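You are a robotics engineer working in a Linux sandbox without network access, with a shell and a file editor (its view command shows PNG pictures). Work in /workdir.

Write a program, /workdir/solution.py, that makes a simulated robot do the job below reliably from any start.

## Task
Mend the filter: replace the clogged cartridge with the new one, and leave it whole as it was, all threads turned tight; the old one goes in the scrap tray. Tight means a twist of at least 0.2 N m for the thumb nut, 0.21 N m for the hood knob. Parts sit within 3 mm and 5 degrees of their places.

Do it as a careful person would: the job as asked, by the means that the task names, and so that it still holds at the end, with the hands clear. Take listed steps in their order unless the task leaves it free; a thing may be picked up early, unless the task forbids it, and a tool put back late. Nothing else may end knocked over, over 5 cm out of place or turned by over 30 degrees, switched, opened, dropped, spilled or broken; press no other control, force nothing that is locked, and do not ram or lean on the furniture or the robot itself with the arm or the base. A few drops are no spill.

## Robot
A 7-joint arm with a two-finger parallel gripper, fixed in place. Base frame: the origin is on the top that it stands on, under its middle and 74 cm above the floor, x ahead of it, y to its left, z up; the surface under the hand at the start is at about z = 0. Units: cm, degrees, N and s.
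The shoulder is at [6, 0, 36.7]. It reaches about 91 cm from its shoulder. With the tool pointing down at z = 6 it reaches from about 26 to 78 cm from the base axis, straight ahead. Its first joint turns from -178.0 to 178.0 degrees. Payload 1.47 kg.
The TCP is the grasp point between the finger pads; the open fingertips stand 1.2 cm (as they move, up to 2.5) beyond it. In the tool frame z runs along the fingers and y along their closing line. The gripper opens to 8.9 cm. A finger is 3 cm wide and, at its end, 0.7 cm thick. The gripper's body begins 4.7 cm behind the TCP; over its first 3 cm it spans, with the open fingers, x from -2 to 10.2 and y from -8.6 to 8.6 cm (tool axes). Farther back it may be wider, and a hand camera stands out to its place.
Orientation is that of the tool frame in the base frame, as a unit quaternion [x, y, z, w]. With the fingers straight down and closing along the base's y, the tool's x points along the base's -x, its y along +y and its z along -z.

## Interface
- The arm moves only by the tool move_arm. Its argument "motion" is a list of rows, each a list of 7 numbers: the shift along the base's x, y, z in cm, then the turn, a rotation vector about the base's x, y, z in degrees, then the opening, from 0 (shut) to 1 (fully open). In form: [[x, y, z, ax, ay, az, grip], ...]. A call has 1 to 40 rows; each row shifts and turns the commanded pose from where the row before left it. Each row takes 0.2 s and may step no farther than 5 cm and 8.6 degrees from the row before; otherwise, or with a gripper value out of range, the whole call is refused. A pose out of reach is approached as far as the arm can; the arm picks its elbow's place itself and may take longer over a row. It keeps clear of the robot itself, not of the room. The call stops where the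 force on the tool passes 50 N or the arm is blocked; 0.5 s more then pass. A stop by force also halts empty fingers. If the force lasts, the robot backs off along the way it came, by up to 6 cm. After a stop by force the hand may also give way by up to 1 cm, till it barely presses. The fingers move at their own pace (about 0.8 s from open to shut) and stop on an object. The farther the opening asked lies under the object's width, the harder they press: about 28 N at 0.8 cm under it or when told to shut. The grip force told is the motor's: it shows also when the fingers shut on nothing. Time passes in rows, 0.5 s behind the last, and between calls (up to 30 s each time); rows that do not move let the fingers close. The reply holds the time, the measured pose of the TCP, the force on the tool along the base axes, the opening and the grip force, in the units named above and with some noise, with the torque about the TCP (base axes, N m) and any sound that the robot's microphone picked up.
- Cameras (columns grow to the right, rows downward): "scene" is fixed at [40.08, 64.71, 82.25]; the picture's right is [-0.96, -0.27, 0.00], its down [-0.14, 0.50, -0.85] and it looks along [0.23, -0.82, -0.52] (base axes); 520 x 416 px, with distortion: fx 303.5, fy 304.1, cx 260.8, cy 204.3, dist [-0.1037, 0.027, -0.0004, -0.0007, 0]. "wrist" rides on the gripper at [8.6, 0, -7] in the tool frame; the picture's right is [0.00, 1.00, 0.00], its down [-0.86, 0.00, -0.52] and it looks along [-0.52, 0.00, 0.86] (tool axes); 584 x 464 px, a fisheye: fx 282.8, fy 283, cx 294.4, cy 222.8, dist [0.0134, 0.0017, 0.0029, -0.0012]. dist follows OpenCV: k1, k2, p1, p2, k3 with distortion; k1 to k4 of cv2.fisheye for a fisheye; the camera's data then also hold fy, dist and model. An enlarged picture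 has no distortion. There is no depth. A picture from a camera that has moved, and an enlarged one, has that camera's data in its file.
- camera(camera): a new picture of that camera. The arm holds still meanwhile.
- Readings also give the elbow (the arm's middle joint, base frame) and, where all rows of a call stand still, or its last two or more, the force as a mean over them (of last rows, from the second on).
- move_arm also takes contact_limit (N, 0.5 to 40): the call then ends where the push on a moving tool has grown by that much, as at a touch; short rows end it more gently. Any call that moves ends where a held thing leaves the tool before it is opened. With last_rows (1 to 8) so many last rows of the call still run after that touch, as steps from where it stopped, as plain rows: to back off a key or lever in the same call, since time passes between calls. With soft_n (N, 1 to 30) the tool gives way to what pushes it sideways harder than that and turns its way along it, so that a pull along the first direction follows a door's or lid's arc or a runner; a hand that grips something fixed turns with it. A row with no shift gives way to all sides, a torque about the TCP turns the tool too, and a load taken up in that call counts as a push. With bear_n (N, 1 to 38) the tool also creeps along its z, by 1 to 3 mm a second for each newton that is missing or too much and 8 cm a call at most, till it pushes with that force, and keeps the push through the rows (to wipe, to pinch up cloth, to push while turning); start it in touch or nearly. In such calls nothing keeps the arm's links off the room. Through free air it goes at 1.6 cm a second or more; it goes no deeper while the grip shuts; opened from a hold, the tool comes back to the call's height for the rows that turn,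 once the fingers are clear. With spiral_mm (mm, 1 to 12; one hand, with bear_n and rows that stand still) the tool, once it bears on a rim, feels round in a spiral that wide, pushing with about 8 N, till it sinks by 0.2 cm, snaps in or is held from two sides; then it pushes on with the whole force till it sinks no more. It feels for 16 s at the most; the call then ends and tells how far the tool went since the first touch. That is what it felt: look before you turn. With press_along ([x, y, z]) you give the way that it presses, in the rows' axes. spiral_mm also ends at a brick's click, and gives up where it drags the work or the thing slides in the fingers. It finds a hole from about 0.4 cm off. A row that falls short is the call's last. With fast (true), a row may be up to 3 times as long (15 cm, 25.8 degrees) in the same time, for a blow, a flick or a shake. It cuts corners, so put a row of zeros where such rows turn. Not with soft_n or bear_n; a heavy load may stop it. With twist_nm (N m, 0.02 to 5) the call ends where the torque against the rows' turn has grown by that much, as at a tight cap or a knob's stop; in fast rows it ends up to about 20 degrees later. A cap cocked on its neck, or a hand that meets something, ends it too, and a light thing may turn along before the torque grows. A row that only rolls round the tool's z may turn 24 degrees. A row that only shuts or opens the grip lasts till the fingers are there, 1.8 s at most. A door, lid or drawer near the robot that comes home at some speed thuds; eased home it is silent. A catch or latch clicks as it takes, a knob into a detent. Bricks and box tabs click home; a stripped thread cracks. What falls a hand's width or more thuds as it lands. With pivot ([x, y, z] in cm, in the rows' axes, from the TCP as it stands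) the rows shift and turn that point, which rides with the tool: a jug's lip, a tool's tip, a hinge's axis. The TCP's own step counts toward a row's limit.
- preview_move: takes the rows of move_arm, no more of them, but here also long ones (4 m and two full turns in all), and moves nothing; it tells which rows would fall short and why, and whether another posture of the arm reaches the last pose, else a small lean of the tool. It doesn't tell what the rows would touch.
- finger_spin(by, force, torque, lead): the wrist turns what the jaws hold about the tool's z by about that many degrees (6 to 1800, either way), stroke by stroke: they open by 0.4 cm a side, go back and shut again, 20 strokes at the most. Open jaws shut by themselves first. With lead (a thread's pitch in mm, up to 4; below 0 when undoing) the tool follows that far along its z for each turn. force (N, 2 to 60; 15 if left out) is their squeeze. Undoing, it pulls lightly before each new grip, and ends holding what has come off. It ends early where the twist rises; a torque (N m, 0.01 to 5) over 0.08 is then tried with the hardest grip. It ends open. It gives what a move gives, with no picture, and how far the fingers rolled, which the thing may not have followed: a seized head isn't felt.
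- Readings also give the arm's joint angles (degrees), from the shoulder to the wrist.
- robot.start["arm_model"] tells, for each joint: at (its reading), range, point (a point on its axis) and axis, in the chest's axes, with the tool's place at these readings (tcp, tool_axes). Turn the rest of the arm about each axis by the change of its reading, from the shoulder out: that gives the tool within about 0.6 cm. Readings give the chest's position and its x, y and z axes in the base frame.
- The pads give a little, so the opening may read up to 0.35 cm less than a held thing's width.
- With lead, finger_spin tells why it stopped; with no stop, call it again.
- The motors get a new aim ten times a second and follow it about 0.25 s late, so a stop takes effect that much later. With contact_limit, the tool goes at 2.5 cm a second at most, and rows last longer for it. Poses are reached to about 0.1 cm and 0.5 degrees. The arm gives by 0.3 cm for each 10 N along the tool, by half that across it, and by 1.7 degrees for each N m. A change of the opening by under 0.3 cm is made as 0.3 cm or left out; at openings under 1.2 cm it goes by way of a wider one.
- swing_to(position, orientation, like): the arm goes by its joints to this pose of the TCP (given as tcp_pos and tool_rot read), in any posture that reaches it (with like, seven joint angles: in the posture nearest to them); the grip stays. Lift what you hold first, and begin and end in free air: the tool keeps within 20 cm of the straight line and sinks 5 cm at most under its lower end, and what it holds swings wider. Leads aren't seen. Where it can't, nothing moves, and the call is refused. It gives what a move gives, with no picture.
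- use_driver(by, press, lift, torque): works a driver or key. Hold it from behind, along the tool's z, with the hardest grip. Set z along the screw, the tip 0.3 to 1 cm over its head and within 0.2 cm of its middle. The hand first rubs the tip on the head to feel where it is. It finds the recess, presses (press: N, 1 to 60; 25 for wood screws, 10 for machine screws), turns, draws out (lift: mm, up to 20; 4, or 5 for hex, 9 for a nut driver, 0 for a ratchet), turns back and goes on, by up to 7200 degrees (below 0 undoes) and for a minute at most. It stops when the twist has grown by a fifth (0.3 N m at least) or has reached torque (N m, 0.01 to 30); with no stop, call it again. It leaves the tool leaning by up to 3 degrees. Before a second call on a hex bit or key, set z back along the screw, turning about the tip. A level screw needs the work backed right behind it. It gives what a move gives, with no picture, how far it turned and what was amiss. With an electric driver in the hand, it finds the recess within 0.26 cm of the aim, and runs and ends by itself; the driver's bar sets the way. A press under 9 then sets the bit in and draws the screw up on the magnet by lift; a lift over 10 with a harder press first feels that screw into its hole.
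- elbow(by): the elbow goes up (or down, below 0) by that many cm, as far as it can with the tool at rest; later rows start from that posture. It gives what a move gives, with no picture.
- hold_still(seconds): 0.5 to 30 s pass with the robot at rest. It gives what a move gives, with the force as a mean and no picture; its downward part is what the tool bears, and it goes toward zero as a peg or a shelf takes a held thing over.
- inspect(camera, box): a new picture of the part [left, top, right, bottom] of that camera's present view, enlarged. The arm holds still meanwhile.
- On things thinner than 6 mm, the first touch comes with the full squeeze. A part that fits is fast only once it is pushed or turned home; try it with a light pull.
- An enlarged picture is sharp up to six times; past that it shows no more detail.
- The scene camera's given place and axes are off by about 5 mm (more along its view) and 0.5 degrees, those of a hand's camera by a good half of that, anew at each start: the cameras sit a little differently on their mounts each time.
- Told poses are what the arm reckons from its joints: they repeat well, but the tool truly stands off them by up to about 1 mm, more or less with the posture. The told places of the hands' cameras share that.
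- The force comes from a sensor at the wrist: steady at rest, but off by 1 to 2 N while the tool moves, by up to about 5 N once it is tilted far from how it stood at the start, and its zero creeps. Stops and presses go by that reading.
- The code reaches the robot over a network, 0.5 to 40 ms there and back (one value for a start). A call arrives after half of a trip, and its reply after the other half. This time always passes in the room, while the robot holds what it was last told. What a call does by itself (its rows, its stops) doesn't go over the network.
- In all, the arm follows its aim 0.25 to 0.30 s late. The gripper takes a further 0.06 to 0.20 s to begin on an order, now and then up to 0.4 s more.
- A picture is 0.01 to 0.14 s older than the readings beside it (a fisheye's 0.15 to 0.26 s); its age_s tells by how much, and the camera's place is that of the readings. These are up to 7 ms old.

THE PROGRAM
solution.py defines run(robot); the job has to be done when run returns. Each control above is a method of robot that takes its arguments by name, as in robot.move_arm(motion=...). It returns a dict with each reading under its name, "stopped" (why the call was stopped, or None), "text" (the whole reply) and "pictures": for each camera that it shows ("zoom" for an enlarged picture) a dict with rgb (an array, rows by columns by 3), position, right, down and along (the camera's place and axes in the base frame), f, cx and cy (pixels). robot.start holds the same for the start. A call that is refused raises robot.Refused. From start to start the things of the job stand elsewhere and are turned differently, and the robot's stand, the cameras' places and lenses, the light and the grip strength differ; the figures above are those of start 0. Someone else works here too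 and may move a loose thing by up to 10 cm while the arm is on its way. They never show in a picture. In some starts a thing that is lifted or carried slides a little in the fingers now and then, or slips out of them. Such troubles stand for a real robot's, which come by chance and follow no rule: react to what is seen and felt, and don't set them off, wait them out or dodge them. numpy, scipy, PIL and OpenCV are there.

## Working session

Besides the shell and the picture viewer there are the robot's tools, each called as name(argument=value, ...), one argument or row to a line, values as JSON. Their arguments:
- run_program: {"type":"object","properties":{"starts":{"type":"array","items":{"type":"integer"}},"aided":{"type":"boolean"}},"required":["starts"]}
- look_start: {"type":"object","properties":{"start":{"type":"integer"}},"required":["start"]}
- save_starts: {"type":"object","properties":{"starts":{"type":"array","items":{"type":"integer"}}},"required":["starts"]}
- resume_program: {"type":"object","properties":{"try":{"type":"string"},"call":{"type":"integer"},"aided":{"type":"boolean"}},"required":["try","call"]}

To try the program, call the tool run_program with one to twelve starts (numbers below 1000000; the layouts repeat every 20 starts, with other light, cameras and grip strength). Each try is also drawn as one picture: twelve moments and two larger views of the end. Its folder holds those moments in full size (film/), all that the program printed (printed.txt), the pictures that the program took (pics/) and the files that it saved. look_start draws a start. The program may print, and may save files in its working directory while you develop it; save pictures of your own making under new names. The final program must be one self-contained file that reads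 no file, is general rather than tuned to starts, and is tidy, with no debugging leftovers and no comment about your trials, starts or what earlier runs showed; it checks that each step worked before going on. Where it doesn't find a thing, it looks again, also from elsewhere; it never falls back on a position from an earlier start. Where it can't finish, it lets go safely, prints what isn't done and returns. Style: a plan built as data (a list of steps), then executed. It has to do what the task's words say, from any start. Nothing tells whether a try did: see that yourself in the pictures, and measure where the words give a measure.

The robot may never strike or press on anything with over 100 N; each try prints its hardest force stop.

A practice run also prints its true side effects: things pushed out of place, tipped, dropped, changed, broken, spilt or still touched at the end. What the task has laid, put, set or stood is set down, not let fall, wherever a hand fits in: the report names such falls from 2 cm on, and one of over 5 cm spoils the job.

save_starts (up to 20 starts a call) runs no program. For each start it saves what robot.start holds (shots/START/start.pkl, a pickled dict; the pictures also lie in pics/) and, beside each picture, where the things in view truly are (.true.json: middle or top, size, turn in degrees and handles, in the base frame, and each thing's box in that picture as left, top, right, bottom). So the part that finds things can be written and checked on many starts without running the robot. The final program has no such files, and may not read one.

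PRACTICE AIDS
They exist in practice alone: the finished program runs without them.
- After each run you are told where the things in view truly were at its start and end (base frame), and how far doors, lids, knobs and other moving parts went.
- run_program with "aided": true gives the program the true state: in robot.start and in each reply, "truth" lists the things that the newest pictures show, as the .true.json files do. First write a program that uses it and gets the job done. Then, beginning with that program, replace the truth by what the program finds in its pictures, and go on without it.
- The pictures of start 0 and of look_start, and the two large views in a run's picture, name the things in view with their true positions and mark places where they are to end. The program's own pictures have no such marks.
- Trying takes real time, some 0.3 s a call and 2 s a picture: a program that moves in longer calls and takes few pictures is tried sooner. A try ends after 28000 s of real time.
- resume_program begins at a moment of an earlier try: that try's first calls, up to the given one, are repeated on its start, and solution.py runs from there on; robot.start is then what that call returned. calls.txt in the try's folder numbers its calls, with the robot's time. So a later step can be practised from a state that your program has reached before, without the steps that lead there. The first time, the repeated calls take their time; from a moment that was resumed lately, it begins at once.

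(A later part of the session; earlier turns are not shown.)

run_program(
  starts=[1,2,3,6,10,14,16,18],
  aided=true,
)

```text
start 1: the program ran to its end; ended at 797 s after 514 calls; force stops 0; side effects: none; picture: runs/024_start1/film.png
truly, at the start (base frame, cm): new cartridge middle [54.3, 10.9, 2.8], turned 86.0 degrees; filter hood middle [56.0, -7.0, 7.6], turned -180.0 degrees; hood knob middle [56.0, -7.0, 13.1], turned -180.0 degrees; scrap top [39.5, -5.5, 0.4], turned -180.0 degrees; leaflet middle [19.8, -25.3, 13.3], turned 171.0 degrees; scrap tray middle [39.5, -5.5, 1.5], turned -180.0 degrees
truly, at the end (base frame, cm): filter hood middle [56.0, -7.0, 7.6], turned 180.0 degrees; hood knob middle [56.0, -7.0, 13.1], turned -105.0 degrees; clogged cartridge middle [39.0, -5.1, 3.2], turned -179.0 degrees; scrap top [39.5, -5.5, 0.4], turned 180.0 degrees; scrap tray middle [39.5, -5.5, 1.5], turned 180.0 degrees

start 2: the program ran to its end; ended at 807 s after 515 calls; force stops 0; side effects: none; picture: runs/024_start2/film.png
truly, at the start (base frame, cm): new cartridge middle [38.6, 13.4, 2.8], turned 55.0 degrees; filter hood middle [41.0, 3.0, 7.6], turned 180.0 degrees; hood knob middle [41.0, 3.0, 13.1], turned 180.0 degrees; scrap top [24.5, 4.5, 0.4], turned 180.0 degrees; scrap tray middle [24.5, 4.5, 1.5], turned 180.0 degrees
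truly, at the end (base frame, cm): filter hood middle [41.0, 3.0, 7.6], turned -179.0 degrees; hood knob middle [41.0, 3.0, 13.1], turned -119.0 degrees; clogged cartridge middle [27.4, 5.1, 3.2], turned 177.0 degrees; scrap top [24.5, 4.5, 0.4], turned 180.0 degrees; scrap tray middle [24.5, 4.5, 1.5], turned 180.0 degrees; leaflet middle [25.1, -27.1, 13.3], turned 163.0 degrees

start 3: the program ran to its end; ended at 774 s after 517 calls; force stops 0; side effects: none; picture: runs/024_start3/film.png
truly, at the start (base frame, cm): new cartridge middle [46.7, -7.8, 2.8], turned -89.0 degrees; filter hood middle [41.0, -17.0, 7.6], turned 180.0 degrees; hood knob middle [41.0, -17.0, 13.1], turned 180.0 degrees; scrap top [24.5, -15.5, 0.4], turned 180.0 degrees; scrap tray middle [24.5, -15.5, 1.5], turned 180.0 degrees; leaflet middle [16.2, -34.6, 13.3], turned 179.0 degrees
truly, at the end (base frame, cm): filter hood middle [41.0, -17.0, 7.6], turned 179.0 degrees; hood knob middle [41.0, -17.0, 13.1], turned 56.0 degrees; clogged cartridge middle [24.3, -15.2, 3.2], turned -180.0 degrees; scrap top [24.5, -15.5, 0.4], turned 180.0 degrees; scrap tray middle [24.5, -15.5, 1.5], turned 180.0 degrees; leaflet middle [16.2, -34.6, 13.3], turned 179.0 degrees

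start 6: the program ran to its end; ended at 878 s after 584 calls; force stops 0; side effects: none; picture: runs/024_start6/film.png
truly, at the start (base frame, cm): new cartridge middle [64.0, -16.3, 2.8], turned -172.0 degrees; filter hood middle [46.0, -17.0, 7.6], turned 180.0 degrees; hood knob middle [46.0, -17.0, 13.1], turned 180.0 degrees; scrap top [29.5, -15.5, 0.4], turned 180.0 degrees; scrap tray middle [29.5, -15.5, 1.5], turned 180.0 degrees
truly, at the end (base frame, cm): filter hood middle [45.7, -16.9, 8.0], turned -179.0 degrees; hood knob middle [48.2, -5.2, 1.0], turned -41.0 degrees; clogged cartridge middle [29.0, -15.3, 3.2], turned -176.0 degrees; scrap top [29.5, -15.5, 0.4], turned 180.0 degrees; scrap tray middle [29.5, -15.5, 1.5], turned 180.0 degrees
The filter hood slipped out of the fingers; looking for it.
Stopped: the filter hood was not found. Not done: put on the hood; turn the hood as it was; screw on the hood knob; tighten the hood knob

start 10: the program ran to its end; ended at 810 s after 537 calls; force stops 0; side effects: none; picture: runs/024_start10/film.png
truly, at the start (base frame, cm): new cartridge middle [59.3, -21.5, 2.8], turned 29.0 degrees; filter hood middle [46.0, -17.0, 7.6], turned 180.0 degrees; hood knob middle [46.0, -17.0, 13.1], turned 180.0 degrees; scrap top [29.5, -15.5, 0.4], turned 180.0 degrees; leaflet middle [22.2, -46.0, 13.3], turned -165.0 degrees; scrap tray middle [29.5, -15.5, 1.5], turned 180.0 degrees
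truly, at the end (base frame, cm): filter hood middle [46.0, -17.1, 7.6], turned 180.0 degrees; hood knob middle [46.0, -17.0, 13.1], turned 35.0 degrees; clogged cartridge middle [29.2, -15.3, 3.2], turned -180.0 degrees; scrap top [29.5, -15.5, 0.4], turned 180.0 degrees; scrap tray middle [29.5, -15.5, 1.5], turned 180.0 degrees; leaflet middle [22.2, -46.0, 13.3], turned -165.0 degrees

start 14: the program ran to its end; ended at 813 s after 526 calls; force stops 0; side effects: none; picture: runs/024_start14/film.png
truly, at the start (base frame, cm): new cartridge middle [56.1, -15.2, 2.8], turned -157.0 degrees; filter hood middle [46.0, -7.0, 7.6], turned -180.0 degrees; hood knob middle [46.0, -7.0, 13.1], turned -180.0 degrees; scrap top [29.5, -5.5, 0.4], turned -180.0 degrees; leaflet middle [24.4, -41.8, 13.3], turned -172.0 degrees; scrap tray middle [29.5, -5.5, 1.5], turned -180.0 degrees
truly, at the end (base frame, cm): filter hood middle [46.0, -7.0, 7.6], turned 179.0 degrees; hood knob middle [46.0, -7.0, 13.1], turned 150.0 degrees; clogged cartridge middle [29.2, -5.6, 3.2], turned -170.0 degrees; scrap top [29.5, -5.5, 0.4], turned 180.0 degrees; scrap tray middle [29.5, -5.5, 1.5], turned 180.0 degrees

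start 16: the program ran to its end; ended at 878 s after 570 calls; force stops 0; side effects: none; picture: runs/024_start16/film.png
truly, at the start (base frame, cm): new cartridge middle [49.2, -17.9, 2.8], turned 161.0 degrees; filter hood middle [46.0, -7.0, 7.6], turned 180.0 degrees; hood knob middle [46.0, -7.0, 13.1], turned 180.0 degrees; scrap top [29.5, -5.5, 0.4], turned 180.0 degrees
truly, at the end (base frame, cm): filter hood middle [46.0, -7.0, 7.6], turned -180.0 degrees; hood knob middle [46.0, -7.0, 13.1], turned 4.0 degrees; clogged cartridge middle [29.3, -5.3, 3.2], turned -175.0 degrees; scrap top [29.5, -5.5, 0.4], turned 180.0 degrees; scrap tray middle [29.5, -5.5, 1.5], turned 180.0 degrees

start 18: the program ran to its end; ended at 718 s after 434 calls; force stops 0; side effects: none; picture: runs/024_start18/film.png
truly, at the start (base frame, cm): new cartridge middle [68.8, -24.4, 2.8], turned -30.0 degrees; filter hood middle [56.0, -17.0, 7.6], turned 180.0 degrees; hood knob middle [56.0, -17.0, 13.1], turned 180.0 degrees; scrap top [39.5, -15.5, 0.4], turned 180.0 degrees; scrap tray middle [39.5, -15.5, 1.5], turned 180.0 degrees
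truly, at the end (base frame, cm): new cartridge middle [56.0, -17.1, 5.8], turned -31.0 degrees; clamp disc middle [56.0, -17.0, 9.2], turned 177.0 degrees; filter hood middle [67.3, -13.0, 4.6], turned -180.0 degrees; thumb nut middle [49.8, 0.2, 0.7], turned 106.0 degrees; hood knob middle [58.1, -5.8, 1.0], turned -40.0 degrees; clogged cartridge middle [39.1, -15.5, 3.2], turned 179.0 degrees; scrap top [39.5, -15.5, 0.4], turned 180.0 degrees; scrap tray middle [39.5, -15.5, 1.5], turned 180.0 degrees
The hood knob slipped out of the fingers; looking for it.
The clamp disc slipped out of the fingers; looking for it.
The thumb nut slipped out of the fingers; looking for it.
Stopped: the thumb nut was not found. Not done: screw on the thumb nut; tighten the thumb nut; put on the hood; turn the hood as it was; screw on the hood knob; tighten the hood knob
```

```bash
cd /workdir; ls; wc -l src/*; ls runs | tail -20
```

```text
dev
pics
runs
shots
solution.py
src
start0
   67 src/s0.py
  152 src/s1.py
  117 src/s2.py
  255 src/s3.py
   42 src/s4.py
  146 src/s5.py
   96 src/s6.py
  520 src/s7.py
 1395 total
013_start8
013_start9
014_start9
015_start17
016_start5
018_start0
018_start4
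019_start0
020_start0
021_start0
022_start0
023_start0
024_start1
024_start10
024_start14
024_start16
024_start18
024_start2
024_start3
024_start6
```

```bash
cd /workdir; cat src/s0.py src/s1.py src/s2.py
```

```text
"""Replaces the clogged cartridge of an oil mist filter.

Lengths are in cm and angles in degrees. Places are in the base frame, with z counted from the bench.
A heading is the compass angle of the tool's x, the side that carries the hand camera.
"""
from dataclasses import dataclass

import cv2
import numpy as np
from scipy import ndimage
from scipy.optimize import least_squares
from scipy.spatial.transform import Rotation


@dataclass(frozen=True)
class Part:
    """A round part. Heights are counted from its foot."""
    name: str
    tone: tuple         # lightness, warmth and greenness against the bench
    height: float
    drums: tuple        # radius, from, to
    rings: tuple        # radius, height: further circles on the top or bottom face
    width: float        # where the fingers hold it
    hold: float         # height of the TCP while they do
    seat: float         # height of its foot in the whole filter
    pitch: float = 0.0  # of its thread
    tight: float = 0.0  # N m

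    @property
    def radius(self):
        return max(drum[0] for drum in self.drums)


KNOB = Part("hood knob", (-0.65, 0.17, 0.0), 1.9, ((0.9, 0, 0.6), (1.58, 0.6, 1.6)),
            ((1.33, 1.9), (0.4, 0)), 3.2, 2.9, 12.1, 0.1, 0.21)
HOOD = Part("filter hood", (-0.25, -0.68, -0.02), 9.1, ((2.9, 0, 9.0),),
            ((0.37, 9.1), (2.7, 0)), 5.8, 8.5, 3.0)
NUT = Part("thumb nut", (-0.15, 1.15, 0.29), 1.4, ((0.87, 0, 0.4), (1.28, 0.4, 1.4)),
           ((0.44, 1.4), (0.5, 0)), 2.6, 2.8, 9.9, 0.125, 0.2)
DISC = Part("clamp disc", (0.5, 0.15, 0.0), 1.4, ((2.0, 0, 0.3), (1.2, 0.3, 1.4)),
            ((0.445, 1.4), (0.52, 0)), 2.4, 2.95, 8.5)
OLD = Part("clogged cartridge", (-0.5, 0.9, 0.03), 5.5, ((2.0, 0, 5.5),),
           ((0.84, 5.5), (0.84, 0)), 4.0, 6.0, 3.0)
NEW = Part("new cartridge", (0.6, 0.23, 0.0), 5.5, OLD.drums, OLD.rings, 4.0, 6.0, 3.0)

TRAY_TONE = (-0.75, 1.35, -0.46)
TRAY_FLOOR, TRAY_RIM = 0.4, 3.0
ROD_TOP = 12.9
HOOD_TOP = HOOD.seat + HOOD.height
VENT_RING = 2.31
FULL_OPENING = 8.9
CARRY = ROD_TOP + 1.2     # height of a carried part's foot
TRAVEL, SURVEY = 21.0, 32.0  # heights of the TCP
HOVER = 7.0               # from a part's top up to the TCP, for a close look
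REACH = (26.5, 77.0)      # from the base's axis, with the fingers down
UP = np.array([0.0, 0.0, 1.0])
LEVEL = np.eye(3)[:2]


class Trouble(Exception):
    """A step that cannot be finished."""


class Slipped(Exception):
    """The held part has left the fingers."""


# ---------------------------------------------------------------- geometry

def unit(v):
    return v / np.maximum(np.linalg.norm(v, axis=-1, keepdims=True), 1e-9)


def towards(degrees):
    """The level unit vector of a compass angle."""
    a = np.radians(degrees)
    return np.stack([np.cos(a), np.sin(a), np.zeros_like(a)], axis=-1)


def bearing(v):
    return float(np.degrees(np.arctan2(v[1], v[0])))


def wrap(degrees, period=360):
    return (degrees + period / 2) % period - period / 2


def at_height(point, z):
    return np.array([point[0], point[1], z], float)


def apart(a, b):
    """The level distance between points."""
    return np.linalg.norm(np.asarray(a)[..., :2] - np.asarray(b)[..., :2], axis=-1)


def lean(axis):
    return float(np.degrees(np.arccos(np.clip(axis[2], -1, 1))))


def level_grid(middle, reach, step):
    ticks = np.arange(-reach, reach + step / 2, step)
    return middle + np.stack(np.meshgrid(ticks, ticks, [0.0], indexing="ij"), axis=-1)[:, :, 0]


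def tool_turn(heading, pitch=0.0):
    """The tool's orientation: fingers down at pitch 0, the camera's side raised by a pitch above 0."""
    return Rotation.from_euler("ZYX", [heading, -pitch, 180], degrees=True)


def finger_reach(opening):
    """How far the fingertips stand beyond the TCP."""
    return float(np.interp(opening, [0, 1.8, 3.0, 4.5, 6.3, 8.9], [2.5, 2.53, 2.49, 2.37, 2.05, 1.24]))


# ---------------------------------------------------------------- pictures

class View:
    """A picture with its camera model and, for the hand camera, the hand's state."""

    def __init__(self, picture, level=0.0, hand=None, mount=None):
        self.picture, self.level, self.rgb = picture, level, picture["rgb"]
        self.focal = np.array([picture["f"], picture.get("fy", picture["f"])])
        self.centre = np.array([picture["cx"], picture["cy"]])
        self.dist = np.array(picture.get("dist", np.zeros(5)), float)
        self.fisheye = picture.get("model") == "fisheye"
        self.tcp, self.tool, self.opening = hand or (None, None, None)
        self.set_mount(mount)

    def set_mount(self, mount):
        """Corrects the camera's told pose by a shift and a turn in the tool's axes."""
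        self.pos = np.array(self.picture["position"], float) - self.level * UP
        self.axes = np.array([self.picture[k] for k in ("right", "down", "along")], float)
        if mount is not None:
            self.pos = self.pos + self.tool.apply(mount[:3])
            self.axes = Rotation.from_rotvec(self.tool.apply(mount[3:])).apply(self.axes)

    def project(self, points):
        local = (np.asarray(points, float) - self.pos) @ self.axes.T
        xy, depth, k = local[..., :2], local[..., 2:], self.dist
        if self.fisheye:
            off = np.maximum(np.linalg.norm(xy, axis=-1, keepdims=True), 1e-9)
            angle = np.minimum(np.arctan2(off, depth), 1.6)
            xy = xy / off * angle * np.polyval([k[3], k[2], k[1], k[0], 1], angle ** 2)
        else:
            xy = xy / np.maximum(depth, 1e-3)
            if k.any():
                r2 = np.minimum((xy ** 2).sum(axis=-1, keepdims=True), 1.5)
                xy = xy * np.polyval([k[4], k[1], k[0], 1], r2)
        return xy * self.focal + self.centre

    def rays(self, pixels):
        xy = (np.asarray(pixels, float) - self.centre) / self.focal
        k = self.dist
        bend = [k[3], k[2], k[1], k[0], 1] if self.fisheye else [k[4], k[1], k[0], 1]
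        seen = np.maximum(np.linalg.norm(xy, axis=-1, keepdims=True), 1e-9)
        true = seen
        for _ in range(8):
            true = seen / np.polyval(bend, true ** 2)
        angle = true if self.fisheye else np.arctan(true)
        return np.concatenate([xy / seen * np.sin(angle), np.cos(angle)], axis=-1) @ self.axes

    def on_plane(self, pixels, point, normal=UP):
        rays = self.rays(pixels)
        slope = rays @ normal
        slope = np.where(np.abs(slope) < 1e-6, 1e-6, slope)
        return self.pos + rays * (np.dot(point - self.pos, normal) / slope)[..., None]

    def scale(self, point):
        """Pixels to the centimetre at a point."""
        return self.focal[0] / np.linalg.norm(point - self.pos)

    def inside(self, pixels, margin=1):
        h, w = self.rgb.shape[:2]
        u, v = pixels[..., 0], pixels[..., 1]
        within = (u >= margin) & (u <= w - 1 - margin) & (v >= margin) & (v <= h - 1 - margin)
        if self.fisheye:
            within &= np.linalg.norm(pixels - self.centre, axis=-1) < 0.49 * w
        return within

    def hidden(self, points):
        """Which points the fingers or the gripper's body hide from the hand camera."""
        hidden = np.zeros(points.shape[:-1], bool)
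        if self.tool is None:
            return hidden
        to_tool = self.tool.as_matrix()
        eye = (self.pos - self.tcp) @ to_tool
        span = (points - self.pos) @ to_tool
        span = np.where(np.abs(span) < 1e-9, 1e-9, span)
        half, tip = self.opening / 2, finger_reach(self.opening)
        blocks = [([-2.5, -7.5, -12], [2.6, 7.5, -4.3])]
        for side in (-1, 1):
            for wide, outer, end in ((1.6, 1.3, tip + 0.1), (1.6, 2.6, tip - 2.6), (1.8, 4.5, tip - 4.8)):
                y0, y1 = sorted((side * (half + 0.1), side * (half + outer)))
                blocks.append(([-wide, y0, -6], [wide, y1, end]))
        for low, high in blocks:
            a, b = (np.array(low) - eye) / span, (np.array(high) - eye) / span
            enter, leave = np.minimum(a, b).max(axis=-1), np.maximum(a, b).min(axis=-1)
            hidden |= (enter < leave) & (enter < 1) & (leave > 0)
        return hidden

    def shows(self, points):
        return self.inside(self.project(points), 3) & ~self.hidden(points)

    def read(self, image, points):
        """An image's values where points of the room appear in it."""
        return sample(image, self.project(points))


def sample(image, pixels):
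    """An image's values at any array of pixel positions."""
    flat = np.asarray(pixels, np.float32).reshape(-1, 2)
    rows = -(-len(flat) // 1024)
    padded = np.zeros((rows * 1024, 2), np.float32)
    padded[:len(flat)] = np.clip(flat, -1e4, 1e4)
    out = cv2.remap(image, padded.reshape(rows, 1024, 2), None, cv2.INTER_LINEAR, borderMode=cv2.BORDER_REPLICATE)
    return out.reshape(rows * 1024, -1)[:len(flat)].reshape(np.shape(pixels)[:-1] + image.shape[2:])


# ---------------------------------------------------------------- colours

def tones(view, blur=0.8):
    """Lightness, warmth and greenness of each pixel, as logarithms."""
    smooth = cv2.GaussianBlur(view.rgb.astype(np.float32), (0, 0), blur)
    r, g, b = np.moveaxis(np.log(smooth + 8), -1, 0)
    return np.dstack([(r + g + b) / 3, r - b, g - (r + b) / 2])


def bench_points(view, middle):
    """Points round a place that a view shows; most of them are bare bench."""
    points = level_grid(at_height(middle, 0), 16, 1).reshape(-1, 3)
    return points[view.shows(points)]


def bench_tones(view, middle, blur=0.8):
    """The tones of a picture against those of the bench, which takes out light and colour cast."""
    image, points = tones(view, blur), bench_points(view, middle)
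    if len(points) < 50:
        return image - np.median(image.reshape(-1, 3), axis=0)
    return image - np.median(view.read(image, points), axis=0)


def likeness(image, tone):
    """From 0 to 1, how well each pixel has the tone."""
    tone = np.array(tone, np.float32)
    coloured = abs(tone[1]) > 0.5
    spread = np.array([0.9, 0.4, 0.16] if coloured else [0.4, 0.17, 0.09], np.float32)
    return np.exp(-0.5 * (((image - tone) / spread) ** 2).sum(axis=-1) ** 2)


def bare_bench(view, middle):
    """The mask of the bare bench: the smooth area of its colour that spreads round a place."""
    image = bench_tones(view, middle, 1.2)
    slope = np.hypot(*(cv2.Sobel(image[..., 0], cv2.CV_32F, *d, ksize=1) for d in ((1, 0), (0, 1)))) / 2
    plain = (slope < 0.03) & (np.abs(image) < [1.0, 0.25, 0.08]).all(axis=-1) & (image[..., 0] < 0.55)
    plain = ndimage.binary_opening(plain, iterations=3)
    labels, count = ndimage.label(plain)
    u, v = np.round(view.project(bench_points(view, middle))).astype(int).T
    hits = np.bincount(labels[v, u], minlength=count + 1)
    hits[0] = 0
    return (hits > max(0.06 * len(u), 20))[labels]


def hood_guesses(views):
    """Places where the pictures show a blue patch of the hood's size, the likeliest first."""
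    bluish = []
    for view in views:
        image = tones(view)
        bluish.append(np.clip((np.median(image[..., 1]) - image[..., 1] - 0.45) / 0.4, 0, 1).astype(np.float32))
    places = level_grid(np.array([10.0, 0, 0]), 70, 1)
    workable = (np.abs(apart(places, np.zeros(3)) - 52) < 26) & (places[..., 0] > -20)
    places = places[workable][:, None]
    ring = towards(np.arange(0, 360, 45.0))
    body = places + np.concatenate([2.2 * ring + HOOD_TOP * UP, 1.5 * ring + (HOOD_TOP - 2) * UP])
    votes, voters = 0, 0
    for view, blue in zip(views, bluish):
        seen = view.shows(body)
        votes = votes + (view.read(blue, body) * seen).mean(axis=1)
        voters = voters + seen.mean(axis=1)
    score, guesses = votes / (voters + 0.5), []
    while score.max() > 0.1 and len(guesses) < 3:
        guesses.append(at_height(places[score.argmax(), 0], HOOD_TOP))
        score = score * (apart(places[:, 0], guesses[-1]) > 7)
    return guesses


def colour_spots(views, part, middle, plausible):
    """Where several views agree on a patch of the part's colour and size, the likeliest first.

    plausible(points) rates from 0 to 1 where the part's middle can be at all."""
    step, size = 0.5, max(part.radius, part.height / 2)
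    levels = np.arange(min(part.radius, part.height / 2), 15, 1.0)
    places = level_grid(at_height(middle, 0), 32, step) + levels[:, None, None, None] * UP

    def between(values, inner, outer):
        distance = apart(level_grid(np.zeros(3), np.ceil(outer), step), np.zeros(3))
        kernel = ((distance >= inner) & (distance <= outer)).astype(np.float32)
        return np.array([cv2.filter2D(layer, -1, kernel / kernel.sum()) for layer in values])

    scores = []
    for view in views:
        image, pixels = bench_tones(view, middle), view.project(places)
        seen = view.shows(places).astype(np.float32)
        match = sample(likeness(image, part.tone), pixels) * seen
        ground = sample(np.maximum(bare_bench(view, middle), likeness(image, TRAY_TONE)), pixels) * seen
        alone = between(ground, size + 1, size + 4) / (between(seen, size + 1, size + 4) + 0.05)
        scores.append((between(match, 0, part.radius) - between(match, size + 1, size + 2.5)) * (0.4 + 0.6 * alone))
    ranked = np.sort(np.clip(scores, 0, 1), axis=0)[::-1]
    score = np.tensordot([0.3, 0.5, 0.2][:len(views)], ranked[:3], 1) * plausible(places)
    spots = []
    while score.max() > 0.05 and len(spots) < 3:
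        spots.append(places[np.unravel_index(score.argmax(), score.shape)])
        score = score * (apart(places, spots[-1]) > size + 1.5)
    return spots


def tray_outline(views, middle):
    """The tray's middle, half sizes and compass angle, or None."""
    places = level_grid(at_height(middle, TRAY_RIM / 2), 40, 0.25)
    red, seen = 0, 0
    for view in views:
        shown = view.shows(places)
        red = red + shown * view.read(likeness(bench_tones(view, middle), TRAY_TONE), places)
        seen = seen + shown
    mask = ndimage.binary_fill_holes(ndimage.binary_closing(red > 0.35 * np.maximum(seen, 1), iterations=2))
    labels, count = ndimage.label(ndimage.binary_opening(mask, iterations=2))
    if count == 0:
        return None
    largest = labels == 1 + np.bincount(labels.ravel())[1:].argmax()
    (x, y), size, angle = cv2.minAreaRect(places[largest][:, :2].astype(np.float32))
    whole = (seen[ndimage.binary_dilation(largest, iterations=3)] > 0).mean() > 0.98
    if not whole or min(size) < 8 or max(size) > 17:
        return None
    return np.array([x, y, 0.0]), np.array(size) / 2, angle
```

```bash
cd /workdir; cat src/s3.py src/s4.py
```

```text
# ---------------------------------------------------------------- shapes

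@dataclass(frozen=True)
class Pose:
    """Where a part is: its middle, and its axis from foot to top."""
    part: Part
    middle: np.ndarray
    axis: np.ndarray

    @classmethod
    def standing(cls, part, foot):
        return cls(part, foot + UP * part.height / 2, UP)

    @property
    def foot(self):
        return self.middle - self.axis * self.part.height / 2

    @property
    def top(self):
        return self.middle + self.axis * self.part.height / 2

    @property
    def sag(self):
        """How far the lowest point lies under the middle."""
        rise, across = self.axis[2], np.hypot(*self.axis[:2])
        ends = [(radius, z) for radius, *both in self.part.drums for z in both] + list(self.part.rings)
        return max(radius * across - (z - self.part.height / 2) * rise for radius, z in ends)

    def moved(self, shift, turn=(0, 0, 0)):
        return Pose(self.part, self.middle + shift, Rotation.from_rotvec(turn).apply(self.axis))


def outline(pose, view, spacing=0.2):
    """Points of a part's visible edges, with the edges' normals in the picture."""
    part, to_eye = pose.part, view.pos - pose.foot
    rise = to_eye @ pose.axis
    level = to_eye - rise * pose.axis
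    away = max(np.linalg.norm(level), 1e-6)
    points, tangents = [], []

    def circle(radius, z, limit):
        angles = np.linspace(-limit, limit, int(2 * limit * radius / min(spacing, radius / 3.5)) + 1, endpoint=False)
        c, s = np.cos(angles), np.sin(angles)
        points.append(np.stack([radius * c, radius * s, z + 0 * c], axis=1))
        tangents.append(np.stack([-s, c, 0 * c], axis=1))

    for radius, low, high in part.drums:
        limit = np.arccos(min(1.0, radius / away))
        circle(radius, low, np.pi if rise < low else limit)
        circle(radius, high, np.pi if rise > high else limit)
        z = np.arange(low + spacing, high - spacing / 2, 1.5 * spacing)
        for angle in (-limit, limit) if limit > 0.3 else ():
            points.append(np.stack([radius * np.cos(angle) + 0 * z, radius * np.sin(angle) + 0 * z, z], axis=1))
            tangents.append(np.tile(UP, (len(z), 1)))
    for radius, z in part.rings:
        circle(radius, z, np.pi)
    points, tangents = np.concatenate(points), np.concatenate(tangents)
    sight = points[:, None] + unit([away, 0, rise] - points)[:, None] * np.arange(0.05, 4, 0.1)[:, None]
    off, z = np.hypot(sight[..., 0], sight[..., 1]), sight[..., 2]
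    covered = sum((off < radius - 0.03) & (z > low + 0.01) & (z < high - 0.01) for radius, low, high in part.drums)
    frame = np.array([level / away, np.cross(pose.axis, level / away), pose.axis])
    points, tangents = pose.foot + points @ frame, tangents @ frame
    seen = ~covered.any(axis=1) & view.shows(points)
    along = unit(view.project(points + 0.02 * tangents) - view.project(points))
    return points[seen], along[seen, ::-1] * [1, -1]


class Edges:
    """The colour gradients of a picture, at a blur given in pixels."""

    def __init__(self, view, blur=1.5):
        self.view = view
        tone = cv2.GaussianBlur(np.log(view.rgb.astype(np.float32) + 20), (0, 0), blur)
        gx, gy = (cv2.Sobel(tone, cv2.CV_32F, *d, ksize=1) * blur / 2 for d in ((1, 0), (0, 1)))
        self.tensor = np.dstack([(gx * gx).mean(axis=2), (gx * gy).mean(axis=2), (gy * gy).mean(axis=2)])

    def across(self, pixels, normal):
        """How much stronger the gradient is along a normal than at right angles to it."""
        xx, xy, yy = np.moveaxis(sample(self.tensor, pixels), -1, 0)
        nx, ny = normal[..., 0], normal[..., 1]
        along = np.maximum(xx * nx * nx + 2 * xy * nx * ny + yy * ny * ny, 0)
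        return np.sqrt(along) - 1.5 * np.sqrt(np.maximum(xx + yy - along, 0))

    def slide(self, pose, shifts):
        """How well the outline matches at the best of the given shifts of a pose, and the pose there."""
        points, normals = outline(pose, self.view, 0.3)
        if len(points) < 15:
            return -1.0, pose
        pixels = self.view.project(shifts[:, None] + points)
        score = (np.tanh(self.across(pixels, normals) / 0.03) * self.view.inside(pixels)).mean(axis=1)
        return float(score.max()), pose.moved(shifts[score.argmax()])

    def nearest(self, pose, width):
        """The outline's points and normals, the edge pixel found near each, and how sure that is."""
        points, normals = outline(pose, self.view)
        if len(points) < 15:
            return np.zeros((0, 3)), np.zeros((0, 2)), np.zeros((0, 2)), np.zeros(0)
        pixels = self.view.project(points)
        steps = np.linspace(-1, 1, 31) * max(width * self.view.scale(pose.middle), 3.0)
        strength = self.across(pixels[:, None] + steps[:, None] * normals[:, None], normals[:, None])
        peak = np.zeros(strength.shape, bool)
        peak[:, 1:-1] = (strength[:, 1:-1] >= strength[:, :-2]) & (strength[:, 1:-1] >= strength[:, 2:])
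        rated = np.sqrt(np.maximum(strength, 0)) * peak * np.exp(-(steps / steps[-1]) ** 2)
        pick = rated.argmax(axis=1)
        sure = np.clip(strength[np.arange(len(pick)), pick] / 0.02, 0, 1) * (rated.max(axis=1) > 0)
        return points, normals, pixels + steps[pick, None] * normals, sure


def snap(pose, edges, shifts, turns=()):
    """Moves a pose along and about the given directions till its outline lies on the pictures' edges.

    Returns the pose, the share of the outline that found an edge, and the number of its points."""
    freedom = np.array([[*d, 0, 0, 0] for d in shifts] + [[0, 0, 0, *d] for d in turns], float)
    for width in (0.22, 0.14, 0.08, 0.05):
        found = [(each.view, *each.nearest(pose, width)) for each in edges]
        sure = np.concatenate([match[-1] for match in found])
        if len(sure) < 20:
            return pose, 0.0, 0

        def misses(amounts):
            shift, turn = np.split(amounts @ freedom, 2)
            turn = Rotation.from_rotvec(turn).as_matrix().T
            return np.concatenate([
                ((view.project(pose.middle + shift + (points - pose.middle) @ turn) - goal) * normals).sum(axis=1)
                / view.scale(pose.middle) for view, points, normals, goal, _ in found])

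        best = least_squares(lambda amounts: np.r_[misses(amounts) * sure, 0.03 * amounts], np.zeros(len(freedom)),
                             loss="cauchy", f_scale=width / 3, max_nfev=12).x
        share = float(np.mean((np.abs(misses(best)) < 0.045) * np.minimum(2 * sure, 1)))
        pose = pose.moved(*np.split(best @ freedom, 2))
    return pose, share, len(sure)


def fit_shifted(pose, view, directions, reach, turns=()):
    """Finds a part that may be shifted in one or two directions from a pose. Returns as snap does."""
    ticks = np.arange(-reach, reach + 0.01, 0.1)
    shifts = np.stack(np.meshgrid(*[ticks] * len(directions)), axis=-1).reshape(-1, len(directions)) @ directions
    pose = Edges(view, max(1.5, 0.06 * view.scale(pose.middle))).slide(pose, shifts)[1]
    return snap(pose, [Edges(view)], directions, turns)


def vents(view, top, normal=UP, reach=2.0):
    """The ring of twelve vents on the hood's top, near a guessed middle.

    Returns the ring's middle in that plane, the vents' pixels and angles, and the ring's turn; or None."""
    scale = view.scale(top)
    blue = cv2.GaussianBlur(view.rgb[..., 2].astype(np.float32), (0, 0), max(1.0, 0.03 * scale))
    size = 2 * int(0.33 * scale) + 1
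    ground = cv2.morphologyEx(blue, cv2.MORPH_CLOSE, np.ones((size, size), np.uint8))
    dark = 1 - blue / np.maximum(ground, 1)
    labels, _ = ndimage.label(dark > 0.22)
    facing = abs(np.dot(unit(top - view.pos), normal))
    pixels = []
    for i, box in enumerate(ndimage.find_objects(labels), 1):
        blob = labels[box] == i
        area = blob.sum() / scale ** 2 / facing
        if 0.04 < area < 0.25 and max(blob.shape) < 0.62 * scale and blob.mean() > 0.55:
            row, col = ndimage.center_of_mass((np.minimum(dark[box], 0.4) - 0.2) * blob)
            pixels.append([box[1].start + col, box[0].start + row])
    if len(pixels) < 5:
        return None
    pixels = np.array(pixels)
    east = unit(np.array([1.0, 0, 0]) - normal[0] * normal)
    plane = np.array([east, np.cross(normal, east)])
    middles = level_grid(np.zeros(3), reach, 0.07).reshape(-1, 3)[:, :2]
    offsets = (view.on_plane(pixels, top, normal) - top) @ plane.T - middles[:, None]
    angles = np.arctan2(offsets[..., 1], offsets[..., 0])
    votes = np.exp(-((np.linalg.norm(offsets, axis=-1) - VENT_RING) / 0.2) ** 2)
    pattern = (votes * np.exp(12j * angles)).sum(axis=1)
    best = np.argmax(np.abs(pattern))
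    turn, angles = np.degrees(np.angle(pattern[best])) / 12, np.degrees(angles[best])
    misfit = wrap(angles - turn, 30)
    keep = (votes[best] > 0.2) & (np.abs(misfit) < 7)
    if keep.sum() < 5:
        return None
    return top + middles[best] @ plane, pixels[keep], (angles - misfit)[keep], turn


def fit_vents(pose, view, shifts, turns=(), reach=1.0):
    """Moves a pose of the hood along and about the given directions till its vents match; or None.

    Returns the pose and the turn of the vents' ring."""
    ring = vents(view, pose.top, pose.axis, reach)
    if ring is None or len(ring[1]) < 6:
        return None
    _, pixels, angles, turn = ring
    freedom = np.array([[*d, 0, 0, 0] for d in shifts] + [[0, 0, 0, *d] for d in turns], float)

    def misses(amounts):
        new = pose.moved(*np.split(amounts[1:] @ freedom, 2))
        dots = Rotation.from_rotvec(np.cross(UP, new.axis)).apply(VENT_RING * towards(angles + amounts[0]))
        return (view.project(new.top + dots) - pixels).ravel() / view.scale(pose.top)

    best = least_squares(misses, np.zeros(1 + len(freedom)), loss="soft_l1", f_scale=0.02)
    if np.median(np.abs(best.fun)) > 0.04:
        return None
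    return pose.moved(*np.split(best.x[1:] @ freedom, 2)), turn + best.x[0]


def calibrate(sightings, guess):
    """The hand camera's mount, the filter's axis and the vents' turn, from views of the vents; or None."""
    first = sightings[0][1][3]

    def misses(x):
        out = []
        for view, (_, pixels, angles, _) in sightings:
            view.set_mount(x[:6])
            dots = at_height(x[6:8], HOOD_TOP) + VENT_RING * towards(first + x[8] + np.round((angles - first) / 30) * 30)
            out.append((view.project(dots) - pixels).ravel() / view.scale(guess))
        return np.concatenate(out + [x[:3] * 0.02, x[3:6]])

    best = least_squares(misses, np.r_[np.zeros(6), guess[:2], 0], x_scale=[0.1] * 3 + [0.005] * 3 + [0.1, 0.1, 1],
                         loss="soft_l1", f_scale=0.01)
    if np.median(np.abs(best.fun)) > 0.03 or np.linalg.norm(best.x[:3]) > 1.5:
        return None
    return best.x[:6], at_height(best.x[6:8], 0), first + best.x[8]


def label_band(views, foot):
    """How white the seated hood's side is at each whole degree round it, and how well that was seen."""
    around = towards(np.arange(360.0))
    band = foot + HOOD.radius * around[:, None] + np.linspace(2.6, 4.6, 9)[:, None] * UP
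    white, weight = 0, 0
    for view in views:
        seen = np.clip(around @ unit((view.pos - foot) * [1, 1, 0]) - 0.4, 0, 1) * view.shows(band).all(axis=1)
        warmth = view.read(tones(view), band)[..., 1]
        blue = np.median(view.read(tones(view), foot + HOOD.height * UP + 1.9 * around)[:, 1])
        white, weight = white + seen * (warmth > blue + 0.45).mean(axis=1), weight + seen
    return white / np.maximum(weight, 1e-6), weight


def label_turn(before, after, turn):
    """Of the twelve turns that the vents allow, the one by which the label has gone round."""
    def mismatch(candidate):
        white, weight = (np.roll(values, -int(round(candidate))) for values in after)
        both = np.minimum(weight, before[1])
        return (both * (white - before[0]) ** 2).sum() / max(both.sum(), 1e-6) + 1e-5 * abs(candidate)
    return min((wrap(turn + 30 * k) for k in range(12)), key=mismatch)


def has_colour(view, pose, bench):
    """Whether a part's own colour shows where it is thought to be."""
    part = pose.part
    across = np.linalg.svd(pose.axis[None])[2][1:]
    ring = towards(np.arange(0, 360, 20.0))[:, :2] @ across
    points = np.concatenate([pose.foot + pose.axis * (low + high) / 2 + share * radius * ring
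                             for radius, low, high in part.drums for share in (0.5, 0.8)])
    points = points[view.shows(points)]
    if len(points) < 8:
        return False
    light, warmth, green = np.median(view.read(tones(view), points), axis=0) - bench - part.tone
    coloured = abs(part.tone[1]) > 0.5
    return abs(warmth) < (0.5 if coloured else 0.25) and abs(green) < 0.2 and (coloured or light * part.tone[0] > -0.36)


# ---------------------------------------------------------------- free room

def hand_points(opening):
    """Points on the outside of the fingers, the gripper, the camera and the wrist, in the tool's axes."""
    half, tip = opening / 2, finger_reach(opening)
    points = [[x, side * (half + out), z] for side in (-1, 1) for x in (-1.5, 0, 1.5)
              for out, z in ((0, tip), (0.8, tip), (1.3, tip - 1.5), (2.6, tip - 2.8), (4.2, tip - 5))]
    points += [[x, y, -4.7] for x in (-2, 0, 2.5) for y in np.linspace(-1, 1, 7) * (half + 4.2)]
    points += [[x, y, -4.7] for x in (5, 7.5, 10.2) for y in (-2.5, 0, 2.5)]
    for z, radius in ((-8, 4.5), (-14, 5), (-20, 5), (-27, 6)):
        points += list(radius * towards(np.arange(0, 360, 30.0)) + z * UP)
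    return np.array(points, float)


class Room:
    """The space round the filter, carved free wherever a picture shows bare bench behind it."""
    REACH = 45
    HANGING = 13  # above this height only what stands on something counts

    def __init__(self, middle):
        self.middle = at_height(middle, 0)
        self.voxels = level_grid(self.middle, self.REACH, 1)[:, :, None] + np.arange(30)[:, None] * UP
        self.unseen = np.ones(self.voxels.shape[:3], bool)
        self.distance = None

    def carve(self, view):
        pixels = view.project(self.voxels)
        bench = sample(bare_bench(view, self.middle).astype(np.float32), pixels) > 0.5
        red = sample(likeness(bench_tones(view, self.middle), TRAY_TONE), pixels) > 0.5
        self.unseen &= ~(view.inside(pixels) & (bench | red & (self.voxels[..., 2] > TRAY_RIM)))
        self.distance = None

    def gaps(self, points):
        """How far points are from whatever may stand there."""
        if self.distance is None:
            solid = self.unseen.copy()
            solid[..., self.HANGING:] = np.logical_and.accumulate(solid[..., self.HANGING - 4:], axis=2)[..., 4:]
            self.distance = ndimage.distance_transform_edt(~solid)
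        index = np.moveaxis(points - self.voxels[0, 0, 0], -1, 0)
        return ndimage.map_coordinates(self.distance, index, order=1, mode="nearest")
```

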